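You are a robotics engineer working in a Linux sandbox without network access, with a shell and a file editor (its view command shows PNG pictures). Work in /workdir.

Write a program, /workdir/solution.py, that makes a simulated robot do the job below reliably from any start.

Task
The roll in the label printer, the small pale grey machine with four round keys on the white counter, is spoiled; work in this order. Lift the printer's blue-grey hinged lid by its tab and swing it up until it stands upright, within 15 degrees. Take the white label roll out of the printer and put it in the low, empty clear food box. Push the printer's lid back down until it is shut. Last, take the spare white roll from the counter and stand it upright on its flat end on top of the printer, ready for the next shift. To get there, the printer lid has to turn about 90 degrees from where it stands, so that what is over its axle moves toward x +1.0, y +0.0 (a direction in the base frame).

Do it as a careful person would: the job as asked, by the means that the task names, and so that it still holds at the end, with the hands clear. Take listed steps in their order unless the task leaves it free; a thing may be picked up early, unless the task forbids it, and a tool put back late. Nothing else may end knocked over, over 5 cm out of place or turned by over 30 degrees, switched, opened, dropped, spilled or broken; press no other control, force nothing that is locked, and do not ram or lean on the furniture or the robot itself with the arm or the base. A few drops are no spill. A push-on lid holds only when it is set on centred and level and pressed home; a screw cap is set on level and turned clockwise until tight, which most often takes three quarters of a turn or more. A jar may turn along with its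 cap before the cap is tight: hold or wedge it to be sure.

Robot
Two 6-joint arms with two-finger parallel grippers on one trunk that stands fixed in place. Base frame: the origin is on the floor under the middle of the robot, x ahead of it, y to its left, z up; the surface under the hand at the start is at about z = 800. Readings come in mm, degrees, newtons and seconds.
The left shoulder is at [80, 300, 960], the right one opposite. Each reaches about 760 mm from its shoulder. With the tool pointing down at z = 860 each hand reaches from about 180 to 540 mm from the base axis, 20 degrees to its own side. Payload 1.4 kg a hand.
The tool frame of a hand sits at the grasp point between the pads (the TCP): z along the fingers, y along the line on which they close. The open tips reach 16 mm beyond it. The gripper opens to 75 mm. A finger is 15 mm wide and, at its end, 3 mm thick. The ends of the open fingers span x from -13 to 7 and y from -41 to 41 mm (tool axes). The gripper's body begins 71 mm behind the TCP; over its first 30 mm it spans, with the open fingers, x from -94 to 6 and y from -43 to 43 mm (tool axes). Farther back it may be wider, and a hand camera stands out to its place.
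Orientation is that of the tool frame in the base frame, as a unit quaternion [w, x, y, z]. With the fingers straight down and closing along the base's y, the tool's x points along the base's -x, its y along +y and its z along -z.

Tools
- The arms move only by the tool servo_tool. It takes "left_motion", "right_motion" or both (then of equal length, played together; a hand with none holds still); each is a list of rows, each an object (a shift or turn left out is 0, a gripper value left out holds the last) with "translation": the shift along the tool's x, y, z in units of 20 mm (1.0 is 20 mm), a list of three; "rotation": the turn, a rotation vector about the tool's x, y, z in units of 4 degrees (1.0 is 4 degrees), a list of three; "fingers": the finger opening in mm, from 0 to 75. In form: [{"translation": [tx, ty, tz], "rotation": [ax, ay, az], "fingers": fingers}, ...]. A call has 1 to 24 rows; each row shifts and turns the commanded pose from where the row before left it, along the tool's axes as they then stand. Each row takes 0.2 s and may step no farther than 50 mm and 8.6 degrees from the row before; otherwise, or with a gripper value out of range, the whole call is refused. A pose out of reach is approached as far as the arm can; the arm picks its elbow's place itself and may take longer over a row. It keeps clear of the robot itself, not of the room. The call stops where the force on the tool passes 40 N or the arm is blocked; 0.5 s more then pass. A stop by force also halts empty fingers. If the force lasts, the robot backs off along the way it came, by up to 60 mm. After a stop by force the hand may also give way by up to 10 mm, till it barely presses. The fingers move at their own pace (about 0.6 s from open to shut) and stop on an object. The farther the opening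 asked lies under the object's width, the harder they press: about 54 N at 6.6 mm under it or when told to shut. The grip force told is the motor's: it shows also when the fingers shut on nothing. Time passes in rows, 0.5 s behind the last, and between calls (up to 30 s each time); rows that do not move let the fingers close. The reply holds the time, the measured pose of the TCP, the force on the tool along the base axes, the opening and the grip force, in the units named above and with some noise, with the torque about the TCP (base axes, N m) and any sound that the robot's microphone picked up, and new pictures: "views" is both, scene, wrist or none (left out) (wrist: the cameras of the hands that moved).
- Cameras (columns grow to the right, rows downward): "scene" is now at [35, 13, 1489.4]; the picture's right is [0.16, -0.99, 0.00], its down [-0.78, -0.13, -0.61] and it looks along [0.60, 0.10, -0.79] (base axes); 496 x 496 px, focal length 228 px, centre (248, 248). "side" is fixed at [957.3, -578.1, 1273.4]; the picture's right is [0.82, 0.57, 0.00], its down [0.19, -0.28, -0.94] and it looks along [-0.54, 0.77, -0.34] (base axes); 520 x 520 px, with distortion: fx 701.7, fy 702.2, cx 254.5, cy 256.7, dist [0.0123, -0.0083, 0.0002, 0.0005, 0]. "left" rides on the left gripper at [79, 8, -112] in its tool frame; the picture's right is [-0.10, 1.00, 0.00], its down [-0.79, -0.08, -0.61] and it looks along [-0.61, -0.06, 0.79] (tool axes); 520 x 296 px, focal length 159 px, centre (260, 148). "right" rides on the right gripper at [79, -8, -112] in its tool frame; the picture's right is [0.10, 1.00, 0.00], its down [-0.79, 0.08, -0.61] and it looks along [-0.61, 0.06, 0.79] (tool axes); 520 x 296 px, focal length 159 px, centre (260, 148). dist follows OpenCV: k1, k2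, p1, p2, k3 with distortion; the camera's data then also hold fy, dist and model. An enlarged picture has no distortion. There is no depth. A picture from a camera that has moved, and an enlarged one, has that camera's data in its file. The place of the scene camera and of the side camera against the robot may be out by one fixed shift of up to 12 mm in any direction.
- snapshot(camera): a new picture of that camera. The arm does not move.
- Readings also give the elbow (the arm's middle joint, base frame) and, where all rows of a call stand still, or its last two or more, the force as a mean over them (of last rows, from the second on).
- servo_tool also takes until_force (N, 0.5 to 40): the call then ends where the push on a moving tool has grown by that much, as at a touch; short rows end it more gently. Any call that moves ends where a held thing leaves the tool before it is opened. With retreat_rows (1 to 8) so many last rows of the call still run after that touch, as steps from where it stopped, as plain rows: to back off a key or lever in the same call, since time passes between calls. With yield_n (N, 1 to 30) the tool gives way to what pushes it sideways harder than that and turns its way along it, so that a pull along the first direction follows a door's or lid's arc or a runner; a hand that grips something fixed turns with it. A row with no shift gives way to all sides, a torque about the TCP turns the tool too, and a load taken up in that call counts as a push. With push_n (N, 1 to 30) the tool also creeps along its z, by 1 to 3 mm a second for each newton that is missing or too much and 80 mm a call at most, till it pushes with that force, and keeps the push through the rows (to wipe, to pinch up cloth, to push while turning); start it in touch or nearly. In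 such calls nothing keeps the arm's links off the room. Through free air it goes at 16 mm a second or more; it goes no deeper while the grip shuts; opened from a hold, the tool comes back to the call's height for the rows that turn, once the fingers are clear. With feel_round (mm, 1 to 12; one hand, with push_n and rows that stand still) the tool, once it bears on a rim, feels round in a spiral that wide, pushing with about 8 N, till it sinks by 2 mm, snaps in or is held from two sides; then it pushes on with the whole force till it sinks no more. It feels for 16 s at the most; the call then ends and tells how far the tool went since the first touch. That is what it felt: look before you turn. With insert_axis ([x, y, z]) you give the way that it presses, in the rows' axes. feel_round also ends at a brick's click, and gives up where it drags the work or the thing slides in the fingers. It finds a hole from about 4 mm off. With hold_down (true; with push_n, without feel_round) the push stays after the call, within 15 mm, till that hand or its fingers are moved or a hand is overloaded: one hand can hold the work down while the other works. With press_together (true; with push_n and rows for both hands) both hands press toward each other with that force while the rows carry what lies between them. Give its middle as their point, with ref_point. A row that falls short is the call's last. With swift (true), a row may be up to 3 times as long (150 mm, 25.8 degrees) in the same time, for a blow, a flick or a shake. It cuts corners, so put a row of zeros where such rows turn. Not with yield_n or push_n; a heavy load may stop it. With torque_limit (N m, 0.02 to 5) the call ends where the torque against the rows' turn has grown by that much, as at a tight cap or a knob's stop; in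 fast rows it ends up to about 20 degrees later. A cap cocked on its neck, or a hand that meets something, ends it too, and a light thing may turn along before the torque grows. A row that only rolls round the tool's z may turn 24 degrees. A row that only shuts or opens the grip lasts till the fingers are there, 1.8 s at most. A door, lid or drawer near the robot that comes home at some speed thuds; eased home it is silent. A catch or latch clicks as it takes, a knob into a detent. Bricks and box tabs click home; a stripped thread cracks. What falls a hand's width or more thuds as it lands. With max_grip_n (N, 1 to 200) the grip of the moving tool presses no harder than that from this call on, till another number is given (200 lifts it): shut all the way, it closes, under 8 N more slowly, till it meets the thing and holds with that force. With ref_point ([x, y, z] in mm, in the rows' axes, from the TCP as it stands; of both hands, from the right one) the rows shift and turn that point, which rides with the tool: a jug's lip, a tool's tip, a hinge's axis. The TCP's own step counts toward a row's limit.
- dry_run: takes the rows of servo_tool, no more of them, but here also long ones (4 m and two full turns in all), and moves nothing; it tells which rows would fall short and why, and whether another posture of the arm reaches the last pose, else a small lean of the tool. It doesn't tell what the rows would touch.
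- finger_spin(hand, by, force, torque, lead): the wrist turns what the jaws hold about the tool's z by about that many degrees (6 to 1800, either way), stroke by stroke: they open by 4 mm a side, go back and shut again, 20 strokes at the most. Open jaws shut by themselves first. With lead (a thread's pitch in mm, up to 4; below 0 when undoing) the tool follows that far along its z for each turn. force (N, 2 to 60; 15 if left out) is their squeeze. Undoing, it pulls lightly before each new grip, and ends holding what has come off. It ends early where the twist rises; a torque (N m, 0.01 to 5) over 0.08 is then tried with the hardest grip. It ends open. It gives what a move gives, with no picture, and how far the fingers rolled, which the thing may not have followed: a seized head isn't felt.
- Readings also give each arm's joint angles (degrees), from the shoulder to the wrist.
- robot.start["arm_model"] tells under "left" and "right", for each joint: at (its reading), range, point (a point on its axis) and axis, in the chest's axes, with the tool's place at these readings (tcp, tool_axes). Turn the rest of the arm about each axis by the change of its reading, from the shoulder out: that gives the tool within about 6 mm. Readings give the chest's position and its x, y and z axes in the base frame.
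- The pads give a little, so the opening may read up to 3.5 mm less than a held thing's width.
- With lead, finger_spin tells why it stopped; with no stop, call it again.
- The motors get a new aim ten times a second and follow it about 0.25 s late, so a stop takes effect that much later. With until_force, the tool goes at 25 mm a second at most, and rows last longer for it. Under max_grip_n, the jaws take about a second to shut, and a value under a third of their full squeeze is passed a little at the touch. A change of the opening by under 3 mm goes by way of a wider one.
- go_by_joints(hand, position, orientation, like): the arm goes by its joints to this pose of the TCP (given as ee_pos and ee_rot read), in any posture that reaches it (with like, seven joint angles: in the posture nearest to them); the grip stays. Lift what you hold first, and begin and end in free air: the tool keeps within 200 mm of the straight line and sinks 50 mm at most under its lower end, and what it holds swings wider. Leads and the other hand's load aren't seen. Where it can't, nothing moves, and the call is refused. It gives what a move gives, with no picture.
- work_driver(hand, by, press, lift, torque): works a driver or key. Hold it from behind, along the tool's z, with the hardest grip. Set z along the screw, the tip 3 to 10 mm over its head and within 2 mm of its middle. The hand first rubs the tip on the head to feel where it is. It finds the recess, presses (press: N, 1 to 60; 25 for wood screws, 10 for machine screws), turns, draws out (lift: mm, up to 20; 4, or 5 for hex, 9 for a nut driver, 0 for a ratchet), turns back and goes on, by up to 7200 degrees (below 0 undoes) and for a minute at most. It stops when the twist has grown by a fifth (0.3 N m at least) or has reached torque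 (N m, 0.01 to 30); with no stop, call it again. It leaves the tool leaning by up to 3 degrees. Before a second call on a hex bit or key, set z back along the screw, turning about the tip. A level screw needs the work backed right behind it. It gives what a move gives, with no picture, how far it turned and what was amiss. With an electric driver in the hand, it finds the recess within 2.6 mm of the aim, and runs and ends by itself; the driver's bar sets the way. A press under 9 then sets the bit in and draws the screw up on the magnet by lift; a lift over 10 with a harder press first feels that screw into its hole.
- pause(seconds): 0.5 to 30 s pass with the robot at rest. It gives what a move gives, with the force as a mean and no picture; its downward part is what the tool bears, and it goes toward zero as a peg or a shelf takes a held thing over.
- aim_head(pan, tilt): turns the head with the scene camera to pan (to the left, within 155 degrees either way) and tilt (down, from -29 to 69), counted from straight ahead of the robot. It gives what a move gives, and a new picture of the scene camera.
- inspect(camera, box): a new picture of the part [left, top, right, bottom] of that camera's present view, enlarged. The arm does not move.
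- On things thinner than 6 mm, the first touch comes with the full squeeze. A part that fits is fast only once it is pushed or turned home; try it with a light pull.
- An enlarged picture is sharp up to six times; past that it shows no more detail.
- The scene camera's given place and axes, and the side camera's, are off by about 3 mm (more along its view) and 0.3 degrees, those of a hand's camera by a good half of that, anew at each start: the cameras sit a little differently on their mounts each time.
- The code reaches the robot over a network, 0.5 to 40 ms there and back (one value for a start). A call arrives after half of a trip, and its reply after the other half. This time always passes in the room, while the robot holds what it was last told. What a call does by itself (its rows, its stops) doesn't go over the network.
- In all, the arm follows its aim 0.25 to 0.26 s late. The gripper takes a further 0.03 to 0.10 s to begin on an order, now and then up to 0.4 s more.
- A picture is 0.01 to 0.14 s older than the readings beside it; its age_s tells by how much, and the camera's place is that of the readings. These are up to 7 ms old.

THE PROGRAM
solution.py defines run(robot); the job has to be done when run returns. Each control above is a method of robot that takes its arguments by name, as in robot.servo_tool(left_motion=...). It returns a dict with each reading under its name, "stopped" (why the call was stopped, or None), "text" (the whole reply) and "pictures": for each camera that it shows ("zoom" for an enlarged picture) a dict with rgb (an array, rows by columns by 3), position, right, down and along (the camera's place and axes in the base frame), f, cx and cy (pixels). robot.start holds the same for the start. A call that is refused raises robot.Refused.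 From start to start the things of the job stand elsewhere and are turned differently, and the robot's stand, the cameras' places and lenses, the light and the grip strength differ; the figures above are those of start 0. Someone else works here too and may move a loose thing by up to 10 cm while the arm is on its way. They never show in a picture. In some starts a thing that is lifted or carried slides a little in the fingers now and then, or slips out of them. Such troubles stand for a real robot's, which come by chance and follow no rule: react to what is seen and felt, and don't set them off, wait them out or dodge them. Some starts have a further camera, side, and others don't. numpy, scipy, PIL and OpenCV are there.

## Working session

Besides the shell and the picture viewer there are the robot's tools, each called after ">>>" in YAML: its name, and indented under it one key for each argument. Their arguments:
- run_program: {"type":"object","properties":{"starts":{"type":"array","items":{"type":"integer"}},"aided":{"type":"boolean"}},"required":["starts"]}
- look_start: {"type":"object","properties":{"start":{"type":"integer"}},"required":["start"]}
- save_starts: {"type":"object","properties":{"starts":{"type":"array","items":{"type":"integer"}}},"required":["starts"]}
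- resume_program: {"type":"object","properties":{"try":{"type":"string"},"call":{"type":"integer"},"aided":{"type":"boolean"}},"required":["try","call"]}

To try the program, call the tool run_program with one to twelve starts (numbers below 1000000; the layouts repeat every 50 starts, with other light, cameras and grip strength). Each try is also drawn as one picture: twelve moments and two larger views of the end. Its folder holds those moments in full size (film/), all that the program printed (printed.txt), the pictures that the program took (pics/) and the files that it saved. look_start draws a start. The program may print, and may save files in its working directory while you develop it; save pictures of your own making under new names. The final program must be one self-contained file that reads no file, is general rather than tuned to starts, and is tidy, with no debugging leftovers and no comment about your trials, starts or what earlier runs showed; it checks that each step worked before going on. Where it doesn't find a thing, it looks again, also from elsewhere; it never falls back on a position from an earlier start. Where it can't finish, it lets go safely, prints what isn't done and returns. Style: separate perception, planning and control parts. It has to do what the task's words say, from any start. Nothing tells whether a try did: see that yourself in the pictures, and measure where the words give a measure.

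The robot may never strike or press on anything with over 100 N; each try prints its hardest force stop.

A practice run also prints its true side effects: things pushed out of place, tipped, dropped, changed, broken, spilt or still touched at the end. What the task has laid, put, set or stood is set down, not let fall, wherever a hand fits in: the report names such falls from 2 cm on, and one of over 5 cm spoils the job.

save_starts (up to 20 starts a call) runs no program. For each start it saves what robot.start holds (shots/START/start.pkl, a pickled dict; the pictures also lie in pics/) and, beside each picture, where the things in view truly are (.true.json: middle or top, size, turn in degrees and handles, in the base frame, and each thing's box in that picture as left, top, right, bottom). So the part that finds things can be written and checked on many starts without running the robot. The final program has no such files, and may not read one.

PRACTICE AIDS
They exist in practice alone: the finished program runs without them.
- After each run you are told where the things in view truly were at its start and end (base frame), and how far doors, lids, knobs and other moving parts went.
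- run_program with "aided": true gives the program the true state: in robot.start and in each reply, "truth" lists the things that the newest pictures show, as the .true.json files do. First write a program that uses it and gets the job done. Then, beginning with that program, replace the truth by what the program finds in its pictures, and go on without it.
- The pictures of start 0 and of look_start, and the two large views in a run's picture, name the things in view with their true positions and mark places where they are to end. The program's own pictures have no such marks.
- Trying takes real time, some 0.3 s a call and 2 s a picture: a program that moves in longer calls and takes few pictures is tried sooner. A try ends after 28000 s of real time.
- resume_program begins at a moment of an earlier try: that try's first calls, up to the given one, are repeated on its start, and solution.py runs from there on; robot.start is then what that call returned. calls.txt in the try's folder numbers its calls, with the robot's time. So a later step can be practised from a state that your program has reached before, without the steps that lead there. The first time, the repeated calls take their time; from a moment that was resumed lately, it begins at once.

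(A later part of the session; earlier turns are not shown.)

```bash
cd /workdir; cat src/30_plan.py
```

```text
# ======================================================================================
# Planning
# ======================================================================================

# ---- What is in the way ----

class Solid(namedtuple("Solid", "frame low high comfort rounding drum", defaults=(0.0, False))):
    """A block, or a drum about z, and the distance that the hand likes to keep from it."""

    def distance(self, points):
        """Signed distances of points, given as rows of x, y and z."""
        back = np.swapaxes(self.frame.R, -1, -2).astype(np.float32)
        x, y, z = np.moveaxis(back @ (points - self.frame.p[..., None].astype(np.float32)), -2, 0)
        local = (np.sqrt(x * x + y * y), 0.0, z) if self.drum else (x, y, z)
        a, b, c = (np.maximum(float(lo) - v, v - float(hi)) for v, lo, hi in zip(local, self.low, self.high))
        outside = np.sqrt(np.maximum(a, 0) ** 2 + np.maximum(b, 0) ** 2 + np.maximum(c, 0) ** 2)
        return outside + np.minimum(np.maximum(np.maximum(a, b), c), 0) - self.rounding


class Clutter(namedtuple("Clutter", "chart comfort")):
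    """Unknown things on the counter. They may be flat, so they deter the hand but never bar it."""

    def distance(self, points):
        x, y, z = np.moveaxis(points, -2, 0)
        return np.maximum(np.maximum(self.chart.to_clutter(x, y), z - COUNTER - CLUTTER_HEIGHT), 0) + 0.45 * self.comfort


ROOM = [Solid(WORLD, (-1000, -2000, 0), (2000, 2000, COUNTER), 10),
        Solid(WORLD, (-200, -420, 0), (150, 420, 950), 30),         # the robot's shoulders
        Solid(WORLD, (-200, -80, 0), (120, 80, 1700), 30)]          # and its neck


def printer_solids(printer):
    """The keys, the front block with its outlet, and the bay's walls and shelves, which the fingertips may graze."""
    back, side, foot = HINGE[0], HALF_WIDTH, COUNTER - PANEL_HEIGHT - 30
    blocks = [((KEY_X - 11, -68, -20), (KEY_X + 11, 68, KEY_TOP), 12),
              ((FRONT, -side, foot), (BAY_FRONT, side, 0), 6),
              ((OUTLET_FRONT, -45, foot), (FRONT, 45, -25), 8),
              ((BAY_BACK, -side, foot), (back, side, 0), 6),
              ((BAY_START, BAY_SIDE, foot), (back, side, 0), 6),
              ((BAY_START, -side, foot), (back, -BAY_SIDE, 0), 6),
              ((BAY_START, SHELF_EDGE, foot), (back, side, SHELF_TOP - 2), 3),
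              ((BAY_START, -side, foot), (back, -SHELF_EDGE, SHELF_TOP - 2), 3),
              ((BAY_START, -side, foot), (back, side, BAY_FLOOR), 3)]
    return [Solid(printer, *block) for block in blocks]


def printer_bulk(printer, top):
    return Solid(printer, (FRONT, -HALF_WIDTH, -100), (HINGE[0], HALF_WIDTH, top), 0)


def lid_solids(printer, angle, comfort=10):
    """The lid's plate and its tab."""
    lid = lid_frame(printer, angle)
    return [Solid(lid, (-LID_LENGTH, -HALF_WIDTH, LID_UNDER), (0, HALF_WIDTH, LID_TOP), comfort),
            Solid(lid, (TAB_X - TAB_HALF_THICK, -TAB_HALF_WIDTH, 0),
                  (TAB_X + TAB_HALF_THICK, TAB_HALF_WIDTH, TAB_TOP), comfort)]


def box_solids(box, comfort=7):
    """The four leaning walls."""
    walls = []
    for heading in (0, 90, 180, 270):
        across, along = (0, 1) if heading % 180 == 0 else (1, 0)
        lean = math.degrees(math.atan2(BOX_MOUTH[across] - BOX_FOOT[across], BOX_MOUTH[2]))
        frame = box * standing(0, 0, 0, heading) * Pose(BOX_FOOT[across] * X, about(Y, lean))
        walls.append(Solid(frame, (0, -BOX_RIM[along], -20), (5, BOX_RIM[along], BOX_RIM[2] + 1), comfort))
    return walls


def roll_solid(roll, comfort=10):
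    return Solid(roll, (-99, -99, -ROLL_LENGTH / 2), (ROLL_RADIUS, 99, ROLL_LENGTH / 2), comfort, drum=True)


def arm_solids(model, tool):
    """The other arm, with its tool at a pose."""
    joints = skeleton(model.side, model.joints(tool)[0])[0] + model.errors[6:9]
    solids = [Solid(tool, (-96, -55, -90), (7, 55, -50), 25), Solid(tool, (-60, -42, -50), (7, 42, -10), 25),
              Solid(tool, (-44, 0, -190), (-44, 0, -90), 25, 32), Solid(tool, (0, 0, -128), (87, 0, -128), 25, 20)]
    for start, end in zip(joints[1:], joints[2:]):
        link = Pose(start, Rotation.align_vectors(end - start, Z)[0].as_matrix())
        solids.append(Solid(link, (0, 0, 0), (0, 0, np.linalg.norm(end - start)), 30, 50))
    return solids


# ---- The shape of the hand and of what it holds ----

def finger_points():
    """Points on the finger at the +y side when shut: the edges of both faces, and the inner face."""
    corners = np.array(FINGER_OUTLINE[-2:] + FINGER_OUTLINE[:-4], float)
    points = [(x, 0, z) for z in range(-50, 10, 10) for x in range(-4, z - 10, -14)]
    for gap, share in ((6, 0), (11, 1)):
        for a, b in zip(corners, corners[1:]):
            steps = np.linspace(0, 1, math.ceil(np.linalg.norm(b - a) / gap), endpoint=False)
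            points += [(x, share * thick, z) for x, z, thick in a + steps[:, None] * (b - a)]
    return np.array(points)


FINGER_POINTS = finger_points()
HAND_BALLS = np.array(
    [(x, y, -78, 16) for x in (-84, -58, -32, -6) for y in (-32, -11, 11, 32)]
    + [(-44, 0, z, 32) for z in (-105, -135, -165)] + [(x, 0, -131, 10) for x in (5, 30, 55)]
    + [(87, y, -123, 17) for y in (-8, 8)], float)
ROLL_POINTS = np.array([(ROLL_RADIUS * math.cos(a), ROLL_RADIUS * math.sin(a), z * ROLL_LENGTH / 2)
                        for a in np.radians(np.arange(0, 360, 22.5)) for z in (-1, 0, 1)])

# A stretch of motion: tool poses (samples by steps), the fingers' opening, what to keep clear of,
# and the frame of a held roll in the tool.
Leg = namedtuple("Leg", "poses opening solids held", defaults=(None,))
Plan = namedtuple("Plan", "side values legs strain cost")


def lack(room, comfort):
    """0 where there is comfortable room, 1 where there is none, and more beyond that."""
    return np.maximum(0, 1 - room / comfort)


def reach_strain(model, leg):
    return lack(model.freedom(leg.poses), 8)


def contact_strain(model, leg):
    poses = leg.poses
    if not leg.solids:
        return np.zeros(poses.p.shape[:-1])
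    fingers = FINGER_POINTS + np.reshape(leg.opening, (-1, 1, 1, 1)) / 2 * Y
    elbow, wrist, hand = np.moveaxis(skeleton(model.side, model.joints(poses)[0])[0][..., 1:, :], -2, 0)
    links = np.stack([hand, wrist, 0.75 * wrist + 0.25 * elbow, 0.5 * (wrist + elbow)], -2) + model.errors[6:9]
    parts = [(poses.carry(fingers), 0), (poses.carry(fingers * vec(1, -1, 1)), 0),
             (poses.carry(HAND_BALLS[:, :3]), HAND_BALLS[:, 3]), (links, vec(55, 45, 40, 40))]
    if leg.held is not None:
        parts.append(((poses * leg.held).carry(ROLL_POINTS), 0))
    points = np.swapaxes(np.concatenate([p for p, _ in parts], -2), -1, -2).astype(np.float32, order="C")
    radii = np.concatenate([np.broadcast_to(r, p.shape[-2]) for p, r in parts]).astype(np.float32)
    return np.max([lack((solid.distance(points) - radii).min(-1), solid.comfort) for solid in leg.solids], 0)


def search(model, propose, bounds, guess=None):
    """The values within bounds for which the proposed motion strains least.

    propose(*values) takes columns of samples and returns legs, further strains and a penalty.
    A plan can be carried out if its strain is under 1.
    """
    random, (low, high) = np.random.default_rng(0), np.array(bounds, float).T
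    everything = (reach_strain, contact_strain)

    def rate(samples, checks):
        legs, strains, penalty = propose(*samples.T[..., None])
        strains = list(strains) + [check(model, leg) for leg in legs for check in checks]
        worst = np.array([s.max(-1) for s in strains])
        cost = (worst ** 2 + 5 * np.maximum(worst - 0.85, 0)).sum(0) + 0.5 * sum((s ** 2).mean(-1) for s in strains)
        return cost + penalty[:, 0], worst.max(0), legs

    def fittest(samples, count, checks):
        costs = np.concatenate([rate(part, checks)[0] for part in np.array_split(samples, len(samples) // 300 + 1)])
        return samples[np.argsort(costs)[:count]]

    best = np.array([low if guess is None else guess], float)
    if guess is None or rate(best, everything)[0][0] > 0.1:
        reachable = fittest(random.uniform(low, high, (1000 * len(low), len(low))), 70 * len(low), (reach_strain,))
        best = fittest(np.concatenate([best, reachable]), 40, everything)
        for keep in np.geomspace(30, 5, len(low) + 2).astype(int):
            first, second, third = best[random.integers(len(best), size=(3, 150))]
            noise = random.normal(size=first.shape) * (high - low) * 0.15 ** random.uniform(1, 2.6, (150, 1))
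            children = np.clip(first + random.uniform(0, 0.7, (150, 1)) * (second - third) + noise, low, high)
            best = fittest(np.concatenate([best, children]), keep, everything)
    cost, strain, legs = rate(best[:1], everything)
    return Plan(model.side, best[0], [unstack(leg.poses.pick(0)) for leg in legs], strain[0], cost[0])


def cheapest(plans):
    return min(plans, key=lambda plan: plan.cost)


def holding(point, axes, in_tool=np.zeros(3)):
    """Tool poses with these axes that bring a point of the tool to a place."""
    place = point - apply(axes, in_tool)
    return Pose(place, np.broadcast_to(axes, place.shape + (3,)))


def drawn_back(pose, shift, shares=(1.0, 0.6, 0.3, 0.12, 0.0)):
    """A straight line that ends at the pose."""
    return holding(pose.p + shift * np.array(shares)[:, None], pose.R)


# ---- Getting about ----

def parking_pose(side):
    """Beside the counter's working area, out of the scene camera's way."""
    return Pose(vec(240, 450 * SIDES[side], 1010), tool_axes(40.0 * SIDES[side], 10.0))


def waiting_pose(side, chart):
    """Out of the scene camera's way too, but over the counter, for a hand that holds something."""
    return Pose(vec(chart.edge + 80, 410 * SIDES[side], 950), tool_axes(18.0 * SIDES[side], 15.0))


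def plan_transit(model, start, goal, opening, around, held=None):
    """A path by the joints, bowed as much as it takes. The second leg has the poses in between."""
    first, last = model.joints(stack([start, goal]))[0]
    shares = np.linspace(0, 1, 6 + int(max(abs(last - first).max() / 7, start.gap(goal)[0] / 30)))[1:-1]
    wary = [solid._replace(comfort=max(solid.comfort, 22)) for solid in around]

    def propose(bulge, *detour):
        hump = np.sin(math.pi * shares) ** bulge
        path = model.pose(first + (last - first) * shares[:, None] + hump[..., None] * np.stack(detour, -1))
        sagged = path.shifted(-min(25, start.gap(goal)[0] / 8) * hump[..., None] * Z)
        return [Leg(sagged, opening, wary, held), Leg(path, opening, [])], [], sum((d / 110) ** 2 for d in detour)

    return search(model, propose, [(0.5, 1.5), (-20, 20), (-40, 15)] + [(-35, 35)] * 4, guess=(1, 0, 0, 0, 0, 0, 0))


def plan_look(model, target, axes, around):
    """A pose with nearly these axes from which the hand camera looks down on a target."""
    wary = [solid._replace(comfort=45) for solid in around]

    def propose(x, y, z, *twist):
        pose = holding(target, turn(np.stack(twist, -1)) @ axes, points_of(x, y, z))
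        steepness = unit(pose.at(HAND_CAMERA) - target)[..., 2]
        penalty = ((x - 10) / 70) ** 2 + (y / 60) ** 2 + ((z - 115) / 120) ** 2 + sum((t / 90) ** 2 for t in twist)
        return [Leg(pose, OPEN, wary)], [lack(steepness - 0.3, 0.4)], penalty

    return search(model, propose, [(-20, 45), (-50, 50), (70, 220)] + [(-50, 50)] * 3)


# ---- The lid ----

TAB_PINCH, TAB_IN_TOOL = vec(TAB_X - 1, 0, 15), vec(2, 0, 7.5)
PRESS_GAP = 5.0


def plan_lift(model, printer, around):
    """Pinch the tab by its ends and let it pivot between the pads. Legs: approach, swing."""
    shares = np.linspace(0, 1, 9)

    def propose(first_tilt, middle_tilt, last_tilt, angle):
        angles = angle * shares
        tilts = (1 - shares) ** 2 * first_tilt + 2 * shares * (1 - shares) * middle_tilt + shares ** 2 * last_tilt
        swing = holding(lid_frame(printer, angles).at(TAB_PINCH), printer.R @ tool_axes(0.0, tilts), TAB_IN_TOOL)
        first = swing.pick((slice(None), [0]))
        approach = drawn_back(first, -45 * first.R[..., 2], (1.0, 0.5, 0.2))
        fixed = around + printer_solids(printer)
        legs = [Leg(approach, OPEN, fixed + lid_solids(printer, 0.0, 5)),
                Leg(swing, 2 * TAB_HALF_WIDTH, fixed + lid_solids(printer, angles, 1.5)[:1])]
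        return legs, [], (UPRIGHT - angle) / 40 + ((first_tilt - 30) / 80) ** 2 + ((last_tilt - first_tilt) / 120) ** 2

    return search(model, propose, [(5, 58), (5, 70), (5, 80), (30, UPRIGHT)])


def droop(in_lid, opening):
    """How many degrees the lid sinks until it lies on the lower finger."""
    finger = FINGER_POINTS + opening[..., None, None] / 2 * Y
    x, y, z = np.moveaxis(in_lid.carry(np.concatenate([finger, finger * vec(1, -1, 1)], -2)), -1, 0)
    under = (z < 0) & (x > -LID_LENGTH) & (abs(y) < HALF_WIDTH)
    return np.where(under, np.degrees(np.arctan2(LID_UNDER - z, -x)), 30).min(-1)


def plan_cage(model, printer, start, goal, around, at_start=()):
    """Take the lid's edge loosely between the fingers and swing it toward an angle.
    Legs: approach, swing, and the retreat in reverse. The first value is the fingers' opening."""
    shares, toward = np.linspace(0, 1, 7), -SIDES[model.side]

    def propose(opening, angle, radius, across, offset, *axes):
        angles = start + (angle - start) * shares
        lid = lid_frame(printer, angles)
        R = tool_axes(*(a + (b - a) * shares for a, b in zip(axes[:3], axes[3:])))
        swing = holding(lid.at(points_of(-radius, across, offset)), R)
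        in_lid = lid.inverse() * swing
        tips = [in_lid.at(points_of(0, sign * opening / 2, 11)) for sign in (1, -1)]
        inset = np.minimum(*(np.minimum(HALF_WIDTH - abs(t[..., 1]), LID_LENGTH + t[..., 0]) for t in tips))
        straddle = np.minimum(np.maximum(tips[0][..., 2], tips[1][..., 2]), -np.minimum(tips[0][..., 2], tips[1][..., 2]))
        outward = -apply(lid.R, unit(in_lid.R[..., 2] * vec(1, 1, 0)))
        ways = [drawn_back(swing.pick((slice(None), [k])), 55 * outward[:, [k]], (1.0, 0.6, 0.3, 0.0)) for k in (0, -1)]
        fixed = around + printer_solids(printer)
        legs = [Leg(ways[0], opening, fixed + lid_solids(printer, start, 9) + list(at_start)),
                Leg(swing, opening, fixed + lid_solids(printer, angles, 5)),
                Leg(ways[1], opening, fixed + lid_solids(printer, angle, 5))]
        miss = angle - droop(in_lid.pick((slice(None), [-1])), opening) - goal
        penalty = abs(miss) / (10 if goal > start else 30) + (opening / 90) ** 2 + (1 - radius / LID_LENGTH) ** 2
        return legs, [lack(inset - 4, 9), lack(straddle, 4)], penalty

    axes = [sorted((-25 * toward, 100 * toward)), (5, 100), (-115, 115)]
    return search(model, propose, [(24, 50), (goal, min(goal + 40, 104)), (55, 104), (-80, 80), (-12, 10)] + 2 * axes)


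def plan_press(model, printer, around):
    """The shut fingertips come down on the lid beside its tab. The leg ends just above it."""
    def propose(x, y, heading, tilt):
        point = lid_frame(printer, 0.0).at(points_of(x, y, LID_TOP + PRESS_GAP))
        pose = holding(point, tool_axes(heading, tilt), vec(6.5, 0, 14))
        solids = around + printer_solids(printer) + lid_solids(printer, 0.0, 12)[1:]
        penalty = ((x + 96) / 40) ** 2 + ((abs(y) - 52) / 50) ** 2 + ((tilt - 25) / 90) ** 2
        return [Leg(drawn_back(pose, 50 * Z), 0.0, solids)], [], penalty

    return search(model, propose, [(-100, -70), (-72, 72), (-90, 90), (10, 62)])
```

```bash
cd /workdir; cat src/31_rolls.py src/40_ctl.py
```

```text
# ---- The rolls ----

# The roll's frame in the tool, its width there, the opening to approach with, and how poor the hold is.
Hold = namedtuple("Hold", "roll width opening poorness")
# A place for a roll: a frame on the surface, how far off it the roll may be, whether it is to stand,
# and from how high it is lowered.
Spot = namedtuple("Spot", "frame slack upright height")


def end_grip(depth, forward, skew, twist):
    """A roll held by its flat ends."""
    roll = Pose(points_of(forward, 0, depth), about(X, skew) @ about(Z, twist) @ facing(Y, Z))
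    poorness = (depth / 38) ** 4 + (forward / 25) ** 2 + (skew / 18) ** 2 + (twist / 18) ** 2
    return Hold(roll, ROLL_LENGTH, OPEN, poorness)


def side_grip(lean, along, ahead=0.0):
    """A roll held across its diameter, with its axis leaning away from the fingers."""
    axes = about(Y, lean)
    roll = Pose(vec(-3, 0, 0) + apply(axes, points_of(-ahead, 0, along)), facing(axes[..., 2], Z))
    poorness = ((along - 8 * axes[..., 2, 2]) / 30) ** 2 + ((lean - 38) / 110) ** 2 + (ahead / 7) ** 2
    return Hold(roll, 2 * ROLL_RADIUS, OPEN, poorness)


def squared(hold):
    """The pads square up a roll that they take by its ends."""
    return hold._replace(roll=Pose(hold.roll.p, facing(Y, Z))) if hold.width == ROLL_LENGTH else hold


GRIP_BOUNDS = {end_grip: [(2, 29), (-8, 8), (-12, 12), (-12, 12)], side_grip: [(10, 170), (-16, 16)]}
WAY_BOUNDS = [(-1, 1), (-120, 120), (0, 1.5)]


def way_to(side, roll, hold, length, flip, spin, slant):
    """A straight way down to the pose in which the tool has this hold of the roll."""
    outward = unit((roll.p - arm_foot(side)) * vec(1, 1, 0))
    axis = roll.R[..., 2] * np.where(flip > 0, 1, -1)[..., None]
    tool = Pose(roll.p, facing(axis, outward - Z) @ about(Z, spin)) * hold.roll.inverse()
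    return drawn_back(tool, length * unit(Z - slant[..., None] * tool.R[..., 2]))


def oddness(flip, spin, slant):
    return (spin / 200) ** 2 + (slant / 3) ** 2


def pick_leg(side, roll, hold, around, *way):
    return Leg(way_to(side, roll, hold, 80, *way), hold.opening, around + [roll_solid(roll, 7)])


def place_bounds(spot):
    return [(-spot.slack[0], spot.slack[0]), (-spot.slack[1], spot.slack[1]), (-90, 90)] + WAY_BOUNDS


def place_legs(side, spot, hold, around, x, y, heading, *way):
    """The way down with the roll, the same way up with open fingers, and a penalty."""
    roll = spot.frame * resting_rolls(x, y, 0, None if spot.upright else heading)
    down = way_to(side, roll, hold, spot.height, *way)
    legs = [Leg(down.shifted(10 * Z), hold.width, around, hold.roll), Leg(down, hold.width + 14, around)]
    return legs, 0.3 * ((x / spot.slack[0]) ** 2 + (y / spot.slack[1]) ** 2) + oddness(*way)


def plan_pick(grip, model, roll, around, spot=None):
    """A hold of the roll with which it can also be set down at the spot. Returns the plan and the hold."""
    count = len(GRIP_BOUNDS[grip])

    def propose(*values):
        hold, way = grip(*values[:count]), values[count:count + 3]
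        legs, penalty = place_legs(model.side, spot, hold, around, *values[count + 3:]) if spot else ([], 0)
        return [pick_leg(model.side, roll, hold, around, *way)] + legs, [], hold.poorness + oddness(*way) + penalty

    plan = search(model, propose, GRIP_BOUNDS[grip] + WAY_BOUNDS + (place_bounds(spot) if spot else []))
    return plan, grip(*plan.values[:count])


def hand_gap(tool, points, inner, outer):
    """How far points are from the hand, whose fingers sweep between two openings; negative inside it."""
    x, y, z = np.moveaxis(tool.inverse().carry(points), -1, 0)
    outline = np.max([x - 6.5, z - 15, 0.67 * (z - 14) - 0.74 * (x + 7)], 0)
    fingers = np.max([outline, inner / 2 - abs(y), abs(y) - outer / 2 - 3 - 0.3 * np.maximum(-z - 5, 0)], 0)
    return np.minimum(fingers, np.max([z + 56, abs(y) - 55, abs(x + 45) - 52], 0)).min(-1)


def plan_disentangle(spots, model, roll, around, spot):
    """As plan_pick, for a standing roll with a cord around it. The way leads sideways first, then up.
    The cord bends, so brushing it is a lesser evil than catching it in the fingers."""
    sideways, upward = vec(65, 65, 65, 48, 34, 22, 11, 0)[:, None], vec(70, 35, 0, 0, 0, 0, 0, 0)[:, None]

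    def propose(lean, along, ahead, spin, heading, rise, *place):
        hold = side_grip(lean, along, ahead)
        tool = way_to(model.side, roll, hold, 0, -1 + 0 * spin, spin, 0 * spin).pick((slice(None), [0]))
        out = (about(Z, bearing(-tool.R[..., 2]) + heading) @ about(-Y, rise))[..., 0]
        way = holding(tool.p + sideways * out + upward * Z, tool.R)
        gaps = [(1.0, hand_gap(tool, spots, -OPEN, OPEN)), (0.4, hand_gap(way, spots, OPEN, OPEN)),
                (0.4, hand_gap(way, spots, hold.width, hold.width)),
                (0.6, roll_solid(way * hold.roll).distance(spots.T).min(-1))]
        touching = sum(weight * (lack(gap, 9) ** 2).max(-1, keepdims=True) for weight, gap in gaps)
        legs, penalty = place_legs(model.side, spot, hold, around, *place)
        penalty = penalty + hold.poorness + touching + (spin / 300) ** 2 + (heading / 200) ** 2 + ((rise - 70) / 200) ** 2
        return [Leg(way, OPEN, around + [roll_solid(roll, 7)])] + legs, [], penalty

    bounds = [(10, 70), (-16, 16), (0, 6), (-150, 150), (-90, 90), (8, 90)]
    plan = search(model, propose, bounds + place_bounds(spot))
    return plan, side_grip(*plan.values[:3])


def plan_place(model, spot, hold, around):
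    """The last leg is the way down."""
    def propose(*values):
        legs, penalty = place_legs(model.side, spot, hold, around, *values)
        return legs, [], penalty

    return search(model, propose, place_bounds(spot))


def spot_in_box(box, upright):
    return Spot(box.shifted(BOX_FLOOR * Z), (40, 10), upright, 110)


def spot_on_lid(printer):
    behind_tab = TAB_X + TAB_HALF_THICK + ROLL_RADIUS + 14
    return Spot(lid_frame(printer, 0.0) * standing(behind_tab, 0, LID_TOP), (8, 40), True, 65)


def spot_on_counter(chart, things, sides, near, upright):
    """A bare place on the counter, within easy reach of all of these arms and not far from a point."""
    points = points_of(chart.x, chart.y, COUNTER + 45).reshape(-1, 3)
    room = np.min([chart.room.ravel()] + [solid.distance(points.T) for solid in things], 0)
    far = np.max([np.linalg.norm((points - arm_foot(side))[:, :2], axis=1) for side in sides], 0)
    costs = np.maximum(abs(far - 380), 50) + 8 * np.maximum(65 - room, 0) + 0.15 * np.linalg.norm(points - near, axis=1)
    return Spot(standing(*points[np.argmin(costs), :2], COUNTER), (8, 8), upright, 65)


# ---- Sliding the printer, where its bay is out of reach ----

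FOOTPRINT = np.array([(x, y, -45) for x in np.linspace(OUTLET_FRONT + 15, HINGE[0], 8)
                      for y in np.linspace(-HALF_WIDTH, HALF_WIDTH, 6)])


def slid(printer, distance, heading, turned):
    middle = printer.at(PRINTER_MIDDLE) + distance[..., None] * about(Z, heading)[..., 0]
    return holding(middle, printer.R @ about(Z, turned), PRINTER_MIDDLE)


def plan_slide(model, printer, neighbours):
    """The least slide of the printer that lets this arm take the roll. The first values are for slid."""
    def propose(distance, heading, turned, *values):
        moved, hold = slid(printer, distance, heading, turned), end_grip(*values[:4])
        around = ROOM + printer_solids(moved) + lid_solids(moved, UPRIGHT)
        footprint = np.swapaxes(moved.carry(FOOTPRINT), -1, -2)
        crowding = [lack(solid.distance(footprint).min(-1), 20) for solid in neighbours]
        leg = pick_leg(model.side, moved * CRADLE, hold, around, *values[4:])
        return [leg], crowding, hold.poorness + (distance / 90) ** 2 + (turned / 25) ** 2

    return search(model, propose, [(0, 70), (100, 260), (-15, 15)] + GRIP_BOUNDS[end_grip] + WAY_BOUNDS)


def plan_drag(model, printer, goal, around):
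    """Pinch the tab of the shut lid and take the printer along. Legs: approach, drag."""
    stations = stack([printer.toward(goal, share) for share in np.linspace(0, 1, 4)])

    def propose(tilt):
        drag = holding(stations.at(HINGE + TAB_PINCH), stations.R @ tool_axes(0.0, tilt), TAB_IN_TOOL)
        first = drag.pick((slice(None), [0]))
        approach = drawn_back(first, -45 * first.R[..., 2], (1.0, 0.5, 0.2))
        legs = [Leg(approach, OPEN, around + printer_solids(printer) + lid_solids(printer, 0.0, 5)),
                Leg(drag, 2 * TAB_HALF_WIDTH, around + printer_solids(stations))]
        return legs, [], ((tilt - 30) / 80) ** 2

    return search(model, propose, [(5, 58)])


# ======================================================================================
# Control
# ======================================================================================

ROW_SHIFT, ROW_TURN, ROWS_PER_CALL = 20.0, 4.0, 24
FREE_STEP, CARRY_STEP, NEAR_STEP, FINE_STEP = 30.0, 18.0, 8.0, 4.0
MOST_LEAD = vec(4, 4, 4, 15, 6, 4)
HEAD_TILT = 52.0


def spread_out(start, waypoints, step):
    """Poses along straight lines through the waypoints, no farther apart than a step."""
    poses = []
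    for end in waypoints:
        distance, angle = start.gap(end)
        count = max(1, math.ceil(max(distance / step, angle / min(7.0, 1.0 + step / 4))))
        poses += [start.toward(end, k / count) for k in range(1, count + 1)]
        start = end
    return poses


class Head:
    """The scene camera."""

    def __init__(self, robot):
        self.robot, self.correction, self.picture, self.pan = robot, WORLD, None, None

    def aim(self, pan):
        if pan != self.pan:
            self.pan, self.picture = pan, self.robot.aim_head(pan=pan, tilt=HEAD_TILT)["pictures"]["scene"]

    def look(self, points):
        """An enlarged picture of these points."""
        box = View(self.picture, self.correction).box_around(points)
        return View(self.robot.inspect(camera="scene", box=box)["pictures"]["zoom"], self.correction)


class Arm:
    """Moves one arm through world poses and keeps its latest readings."""

    def __init__(self, robot, side):
        self.robot, self.side, self.model = robot, side, ArmModel(side)
        self.reply = robot.start
        self.first_reading = self.reading()
        self.command = self.reading()       # the servo's own aim, in the readings' frame
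        self.aim = self.pose()              # where the tool should be, in the world
        self.trim = np.zeros(3)             # lead of the command that makes up for friction
        self.opening = OPEN
        self.hold = None                    # how it holds a roll
        self.way_out = []                   # poses that lead back to free air

    def value(self, name):
        return self.reply[f"{self.side}_{name}"]

    def reading(self):
        w, x, y, z = self.value("ee_rot")
        return Pose(vec(*self.value("ee_pos")), Rotation.from_quat([x, y, z, w]).as_matrix())

    def pose(self):
        return self.model.to_world(self.reading())

    def width(self):
        return self.value("grip_width")

    def holds(self, width):
        return -4.5 < self.width() - width < 2.5

    def _send(self, commands, fingers=None, **options):
        """Run commanded poses, one a row. Returns why the arm stopped, if it did."""
        for first in range(0, len(commands), ROWS_PER_CALL):
            rows = []
            for command in commands[first:first + ROWS_PER_CALL]:
                step = self.command.inverse() * command
                rows.append({"translation": (step.p / ROW_SHIFT).tolist(),
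                             "rotation": (rotvec_of(step.R) / ROW_TURN).tolist()})
                if fingers is not None:
                    rows[-1]["fingers"] = float(fingers)
                self.command = command
            self.reply = self.robot.servo_tool(**{f"{self.side}_motion": rows}, **options)
            if self.reply["stopped"] or "out of reach" in self.reply["text"]:
                self.command, self.aim, self.trim = self.reading(), self.pose(), np.zeros(3)
                return self.reply["stopped"] or "out of reach"
        return None

    def follow(self, waypoints, step=FREE_STEP, **options):
        """Move through world poses. Returns why the arm stopped early, if it did."""
        targets = [within_reach(self.side, self.model.to_reading(pose).shifted(self.trim)) for pose in waypoints]
        self.aim = waypoints[-1]
        return self._send(spread_out(self.command, targets, step), **options)

    def move(self, waypoints, step=FREE_STEP, **options):
        """Move through world poses where nothing should be in the way."""
        stopped = self.follow(waypoints, step, **options)
        if stopped:
            raise Trouble(f"the {self.side} arm was stopped: {stopped}")

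    def settle(self, tolerance=1.8, tries=2):
        """Lead the command until the soft joints have brought the tool to its aim."""
        for _ in range(tries):
            miss = self.aim.p - self.pose().p
            if np.linalg.norm(miss) < tolerance:
                break
            self.trim = np.clip(self.trim + miss, -10, 10)
            self.move([self.aim, self.aim], FINE_STEP)

    def enter(self, way, touch=False):
        """Follow a way into a tight place, correcting as it goes, but not once it is in touch."""
        for k, pose in enumerate(way[1:], 1):
            self.way_out = way[:k][::-1]
            self.move([pose], NEAR_STEP)
            if k < len(way) - 1 or not touch:
                self.settle(tries=2 if k == len(way) - 2 else 1)

    def leave(self):
        way, self.way_out, self.trim = self.way_out, self.way_out[-1:], np.zeros(3)
        if way:
            self.move(way, NEAR_STEP)
        self.way_out = []

    def haul(self, waypoints):
        """Take a load through poses, then lead each joint by as much as it lags, up to a limit."""
        self.move(waypoints, FINE_STEP)
        goal, lead = self.model.joints(self.aim)[0], np.zeros(6)
        for _ in range(4):
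            if self.pose().gap(waypoints[-1])[0] < 5:
                break
            lead = np.clip(lead + 0.8 * (goal - inverse(self.side, self.reading())[0]), -MOST_LEAD, MOST_LEAD)
            if self._send(spread_out(self.command, [within_reach(self.side, forward(self.side, goal + lead))], FINE_STEP)):
                break

    def relax(self):
        """Stop pushing against whatever the hand touches."""
        self.trim = np.zeros(3)
        self.move([self.pose()], FINE_STEP)

    def set_fingers(self, opening, rows=4, **options):
        if opening != self.opening:
            self.opening = opening
            self._send([self.command] * rows, opening, **options)

    def grip(self, force, width):
        """Shut the fingers with a limited force on something of a known width."""
        self.set_fingers(0.0, 7, max_grip_n=force)
        if not self.holds(width):
            raise Trouble(f"the {self.side} hand closed to {self.width():.0f} mm instead of {width:.0f} mm")

    def learn(self, in_tool, in_world, covariance):
        self.model.learn(self.reading(), in_tool, in_world, covariance)
        self.aim = self.model.to_world(self.command.shifted(-self.trim))

    def look(self, points):
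        """An enlarged picture of these points by the hand camera, with the hand masked."""
        self._send([self.command] * 2)
        tool = self.pose()
        box = View(self.robot.start["pictures"][self.side], tool * self.first_reading.inverse()).box_around(points)
        view = View(self.robot.inspect(camera=self.side, box=box)["pictures"]["zoom"], tool * self.reading().inverse())
        for solid in hand_solids(self.width()):
            view.hide(tool.carry(solid))
        return view
```

```bash
cd /workdir; sed -n 1,300p src/50_job.py
```

```text
# ======================================================================================
# The workplace: getting about and looking
# ======================================================================================

MIDDLE = vec(510, 0, COUNTER)
TILES = [(MIDDLE + y * Y, 180) for y in (0, 320, -320)]             # centre and reach of each
PANEL_FOUND = 0.6
PANS = (0.0, 25.0, -25.0)
CALIBRATION_TURNS = ((0, 30, 0), (-30, 15, 35), (25, 45, -35))      # heading, tilt and roll of the tool
SURVEY_TURNS = ((60, 30), (0, -5), (-60, 30))


def feasible(plan):
    if plan.strain >= 1:
        raise Trouble(f"the {plan.side} arm has no room or reach for its next move")
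    return plan


class Workplace:
    """The robot, and what it knows of the things."""

    def __init__(self, robot):
        self.head = Head(robot)
        self.arms = {side: Arm(robot, side) for side in SIDES}
        self.printer = self.box = self.chart = None
        self.lid = 0.0
        self.rolls = {}                     # where the "old" and the "spare" roll lie, unless they are held

    def other(self, arm):
        return next(other for other in self.arms.values() if other is not arm)

    def nearest_first(self, *points):
        return sorted(self.arms.values(), key=lambda arm: max(np.linalg.norm(p - arm_foot(arm.side)) for p in points))

    def loose_things(self, without=None):
        return (box_solids(self.box) if self.box else []) + [
            roll_solid(roll) for name, roll in self.rolls.items() if name != without and not in_bay(self.printer, roll.p)]

    def neighbours(self, without=None):
        return self.loose_things(without) + ([Clutter(self.chart, 25)] if self.chart else [])

    def around(self):
        """What is in the way, apart from the printer and the arms."""
        return ROOM + self.neighbours()

    def things(self, without=None, printer=None):
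        """What is in the way, apart from the arms."""
        printer = printer or self.printer
        return ROOM + self.neighbours(without) + (printer_solids(printer) + lid_solids(printer, self.lid) if printer else [])

    def obstacles(self, arm):
        return self.things() + arm_solids(self.other(arm).model, self.other(arm).aim)

    # ---- Getting about ----

    def travel(self, arm, goal):
        held = arm.hold.roll if arm.hold else None
        plan = plan_transit(arm.model, arm.aim, goal, arm.width(), self.obstacles(arm), held)
        arm.trim = np.zeros(3)
        if plan.strain >= 1 and arm.aim.p[2] < PANEL_HEIGHT + 100:
            arm.move([arm.aim.shifted(50 * Z)], NEAR_STEP)
            plan = plan_transit(arm.model, arm.aim, goal, arm.width(), self.obstacles(arm), held)
        arm.move(feasible(plan).legs[1] + [goal], CARRY_STEP if held else FREE_STEP)

    def park(self, arm):
        arm.leave()
        pose = waiting_pose(arm.side, self.chart) if arm.hold else parking_pose(arm.side)
        if arm.aim.gap(pose)[0] > 40:
            self.travel(arm, pose)

    def view_from(self, arm, target, axes):
        self.travel(arm, feasible(plan_look(arm.model, target, axes, self.obstacles(arm))).legs[0][0])

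    # ---- Searching, mostly with the head ----

    def fit_printer(self, guess):
        view = self.head.look(guess.carry(block_corners((-75, -115, -20), (190, 115, 110))))
        return view, fit_panel(view, guess, (8, 8, 6, 0.3, 0.3, 4))

    def search_printer(self):
        return self.fit_printer(search_panel(self.head.look(region(MIDDLE, 330)), (330, 720, -300, 300)))

    def find_printer(self):
        """Find the printer and its lid. The panel's known height corrects the scene camera's."""
        for pan, guess in [(0.0, self.printer)] * bool(self.printer) + [(pan, None) for pan in PANS]:
            self.head.aim(pan)
            view, fit = self.fit_printer(guess) if guess else self.search_printer()
            if fit.support > PANEL_FOUND:
                self.lid = lid_angle(view, levelled(fit.pose))[0]
                rise = (PANEL_HEIGHT - fit.pose.p[2]) * Z
                self.head.correction, self.printer = self.head.correction.shifted(rise), levelled(fit.pose).shifted(rise)
                return
        raise Trouble("the printer is not to be seen")

    def confirm_printer(self):
        """A last look before touching it. The arm may hide the printer, but it must not show elsewhere."""
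        self.head.aim(0.0)
        fit = self.fit_printer(self.printer)[1]
        if fit.support < PANEL_FOUND / 2:
            fit = self.search_printer()[1]
        if fit.support > PANEL_FOUND and not same_place(fit.pose, self.printer, 0):
            raise Trouble("the printer is not where it was")

    def look_for(self, see, places, with_hands):
        """The best match that see(view, centre, reach) makes in ever more views of the places."""
        def by_head(pan, centre, reach):
            self.head.aim(pan)
            return self.head.look(region(centre, reach + 35))

        def by_hand(tilt, centre, reach):
            arm = self.nearest_first(centre)[0]
            self.view_from(arm, centre + reach / 2 * Z, tool_axes(bearing(centre - arm_foot(arm.side)), tilt))
            view = arm.look(region(centre, reach + 35))
            self.park(arm)
            return view

        best = Match(None, 0.0)
        for look, angle in [(by_head, pan) for pan in PANS] + [(by_hand, 10.0)] * with_hands:
            for centre, reach in places:
                best = max([best] + see(look(angle, centre, reach), centre, reach), key=lambda match: match.score)
                if best.score > SURE:
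                    break
            if best.score > LIKELY:
                return best.pose
        return None

    def in_the_open(self, eye, points, clearance):
        """Which points are clear of the printer and not hidden behind it."""
        body, plate = printer_bulk(self.printer, -5), lid_solids(self.printer, self.lid)[0]
        rays = points[:, :, None] + np.arange(0, 240, 10) * unit(eye - points)[:, :, None]
        return ((body.distance(points.T) > clearance) & (body.distance(rays).min(-1) > -10)
                & (plate.distance(rays).min(-1) > 4))

    def see_box(self, view, centre, reach):
        return find_box(view, centre, reach, lambda boxes: self.in_the_open(view.camera.p, boxes.p + 50 * Z, 36))

    def find_box(self):
        places = ([(self.box.p, 110)] if self.box else []) + [TILES[1], TILES[0], TILES[2]]
        box = self.look_for(self.see_box, places, with_hands=not any(arm.hold for arm in self.arms.values()))
        if box is None:
            raise Trouble("the food box is not to be seen")
        self.box = on_counter(box)

    def may_be(self, name, eye, rolls):
        """Which of these poses the roll may have: borne by something, in sight, and not the other roll."""
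        top = over_printer(self.printer, rolls.p, end=BAY_FRONT if self.lid > 10 else HINGE[0])
        possible = np.where(rolls.p[:, 2] > PANEL_HEIGHT, top, self.in_the_open(eye, rolls.p, 20))
        if name == "spare":
            return possible & ~over_box(self.box, rolls.p)
        near_spare = np.linalg.norm(rolls.p - self.rolls["spare"].p, axis=1)
        return possible & (over_box(self.box, rolls.p) | (near_spare > np.where(abs(rolls.R[:, 2, 2]) > 0.9, 115, 48)))

    def find_roll(self, name, first):
        """Look for a roll at some likely places, then wherever it can have come to rest."""
        def see(view, centre, reach):
            if in_bay(self.printer, centre):
                return find_roll_in_bay(view, self.printer)
            return find_rolls(view, centre, reach, lambda rolls: self.may_be(name, view.camera.p, rolls))

        self.rolls.pop(name, None)
        inside = [(self.printer.at(CRADLE.p), 60), (self.box.p + BOX_FLOOR * Z, 70)] if name == "old" else []
        roll = self.look_for(see, first + inside + TILES + [(self.printer.at(PRINTER_MIDDLE) + 3 * Z, 130)], True)
        if roll is None:
            raise Trouble(f"the {name} roll is not to be seen")
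        self.rolls[name] = roll

    def draw_chart(self):
        known = [self.printer.carry(PRINTER_CORNERS), lid_frame(self.printer, self.lid).carry(LID_CORNERS),
                 self.box.carry(BOX_CORNERS)] + [roll.carry(1.1 * ROLL_POINTS) for roll in self.rolls.values()]
        self.head.aim(0.0)
        self.chart = Chart(self.head.look(region(MIDDLE, 450)), known)

    # ---- Looking with a hand, which tells where things are relative to that hand ----

    def sight_printer(self, arm, axes):
        """The printer as the arm finds it from a posture with nearly these tool axes."""
        self.view_from(arm, self.printer.p, axes)
        spread = [(14, 14, 10, 3, 3, 3), (7, 7, 6, 2, 2, 2), (5, 5, 4, 1, 1, 1)][min(len(arm.model.sightings), 2)]
        fit = fit_panel(arm.look(self.printer.carry(block_corners((-85, -115, 0), (85, 115, 0)))), self.printer, spread)
        if fit.support < PANEL_FOUND or fit.pose.gap(self.printer)[0] > 3.5 * spread[0]:
            raise Trouble(f"the {arm.side} hand doesn't see the printer where it was")
        in_tool = arm.pose().inverse() * fit.pose
        arm.learn(in_tool, self.printer, fit.covariance)
        return levelled(arm.pose() * in_tool)

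    def calibrate(self, arm):
        arm.model.sightings.clear()
        heading, sign = bearing(self.printer.p - arm_foot(arm.side)), SIDES[arm.side]
        for turned, tilt, roll in CALIBRATION_TURNS:
            self.sight_printer(arm, tool_axes(heading + sign * turned, tilt, sign * roll))
        self.park(arm)

    def sight_roll(self, arm, roll):
        """The roll as the arm finds it, or None."""
        match = fit_roll(arm.look(region(foot_of(roll), 70)), roll, (6, 6, 2, 0, 0, 3))
        return match.pose if match.score > EXPECTED else None

    def cords_around(self, roll):
        """Points of dark things around a standing roll. A hand looks from three sides if the head sees any."""
        tangle = Tangle(roll, roll_solid(roll), printer_bulk(self.printer, 4)._replace(rounding=3))
        space, arm = region(foot_of(roll), 90, 90), self.nearest_first(roll.p)[0]
        self.head.aim(0.0)
        tangle.carve(self.head.look(space))
        if len(tangle.spots(votes=1, within=28)) > 5:
            for turned, tilt in SURVEY_TURNS:
                self.view_from(arm, roll.p, tool_axes(bearing(roll.p - arm_foot(arm.side)) + turned, tilt))
                tangle.carve(arm.look(space))
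            self.park(arm)
        return tangle.spots(votes=2)

    def sight_box(self, arm):
        """The best match of the box that the arm makes past the roll that it holds."""
        view = self.look_past_roll(arm, region(self.box.p, 150))
        return max([fit_box(view, self.box)] + self.see_box(view, self.box.p, 110), key=lambda match: match.score)

    def look_past_roll(self, arm, points=np.zeros((0, 3))):
        """See how the held roll lies in the fingers. Returns a view of some points with that roll masked."""
        view = arm.look(np.concatenate([points, (arm.pose() * arm.hold.roll).carry(1.9 * ROLL_POINTS)]))
        match = fit_held_roll(view, arm.pose(), arm.hold.roll)
        if match.score > KNOWN:
            arm.hold = arm.hold._replace(roll=match.pose)
        view.hide((arm.pose() * arm.hold.roll).carry(1.15 * ROLL_POINTS))
        return view


# ======================================================================================
# The job
# ======================================================================================

TAB_GRIP, DRAG_GRIP, ROLL_GRIP = 12.0, 45.0, 40.0       # newtons
STAYS_UP, SHUT = 84.0, 2.5                              # angles of the lid
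EASY, HARD = 0.55, 0.85                                 # strains of plans
NEAR_HOME, IN_PLACE = 25.0, 45.0                        # how far the printer may be from where it stood

Pick = namedtuple("Pick", "arm planner plan hold")


class Job(Workplace):
    def __init__(self, robot):
        super().__init__(robot)
        self.home = None                    # where the printer stood, if it had to be drawn near
        self.last_place = None              # where the roll in work last rested

    def plans(self, planner, *more):
        """The arm with the cheaper plan for the printer, and that plan."""
        plan = cheapest(planner(arm.model, self.printer, *more) for arm in self.arms.values())
        return self.arms[plan.side], plan

    def achieve(self, action, done, tries=4):
        """Act and then look, until it is done."""
        for _ in range(tries):
            try:
                action()
            except Trouble as trouble:
                print(f"Looking again: {trouble}.")
            self.stand_back()
            if done():
                return
        raise Trouble("several tries have failed")

    def stand_back(self):
        """Let go safely and park both arms."""
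        for arm in sorted(self.arms.values(), key=lambda arm: not (arm.hold or arm.way_out)):
            try:
                self.free(arm)
            except Trouble as trouble:
                print(f"Backing off: {trouble}.")
                self.free(arm)

    def free(self, arm):
        if arm.hold and arm.holds(arm.hold.width):
            arm.leave()
            self.put_aside(arm)
        arm.hold = None
        if arm.opening == 0:
            arm.relax()
            arm.set_fingers(OPEN)
        self.park(arm)
        arm.set_fingers(OPEN)

    def let_go(self):
        """The last resort: lower a held roll until it touches something, open the hand and raise it."""
        for arm in self.arms.values():
            if arm.hold:
                arm.follow([arm.aim.shifted((COUNTER - foot_of(arm.aim * arm.hold.roll)[2]) * Z)], FINE_STEP, until_force=8)
            if arm.opening == 0:
                arm.set_fingers(OPEN)
            if arm.aim.p[2] < PANEL_HEIGHT + 100:
                arm.follow([arm.aim.shifted(100 * Z)], NEAR_STEP)

    def prepare(self):
        """Survey the counter and calibrate the arms."""
        def calibrate():
            for arm in self.arms.values():
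                self.calibrate(arm)

        def is_calibrated():
            landmark = self.printer
            self.find_printer()
            return landmark.gap(self.printer)[0] < 3 and all(
```

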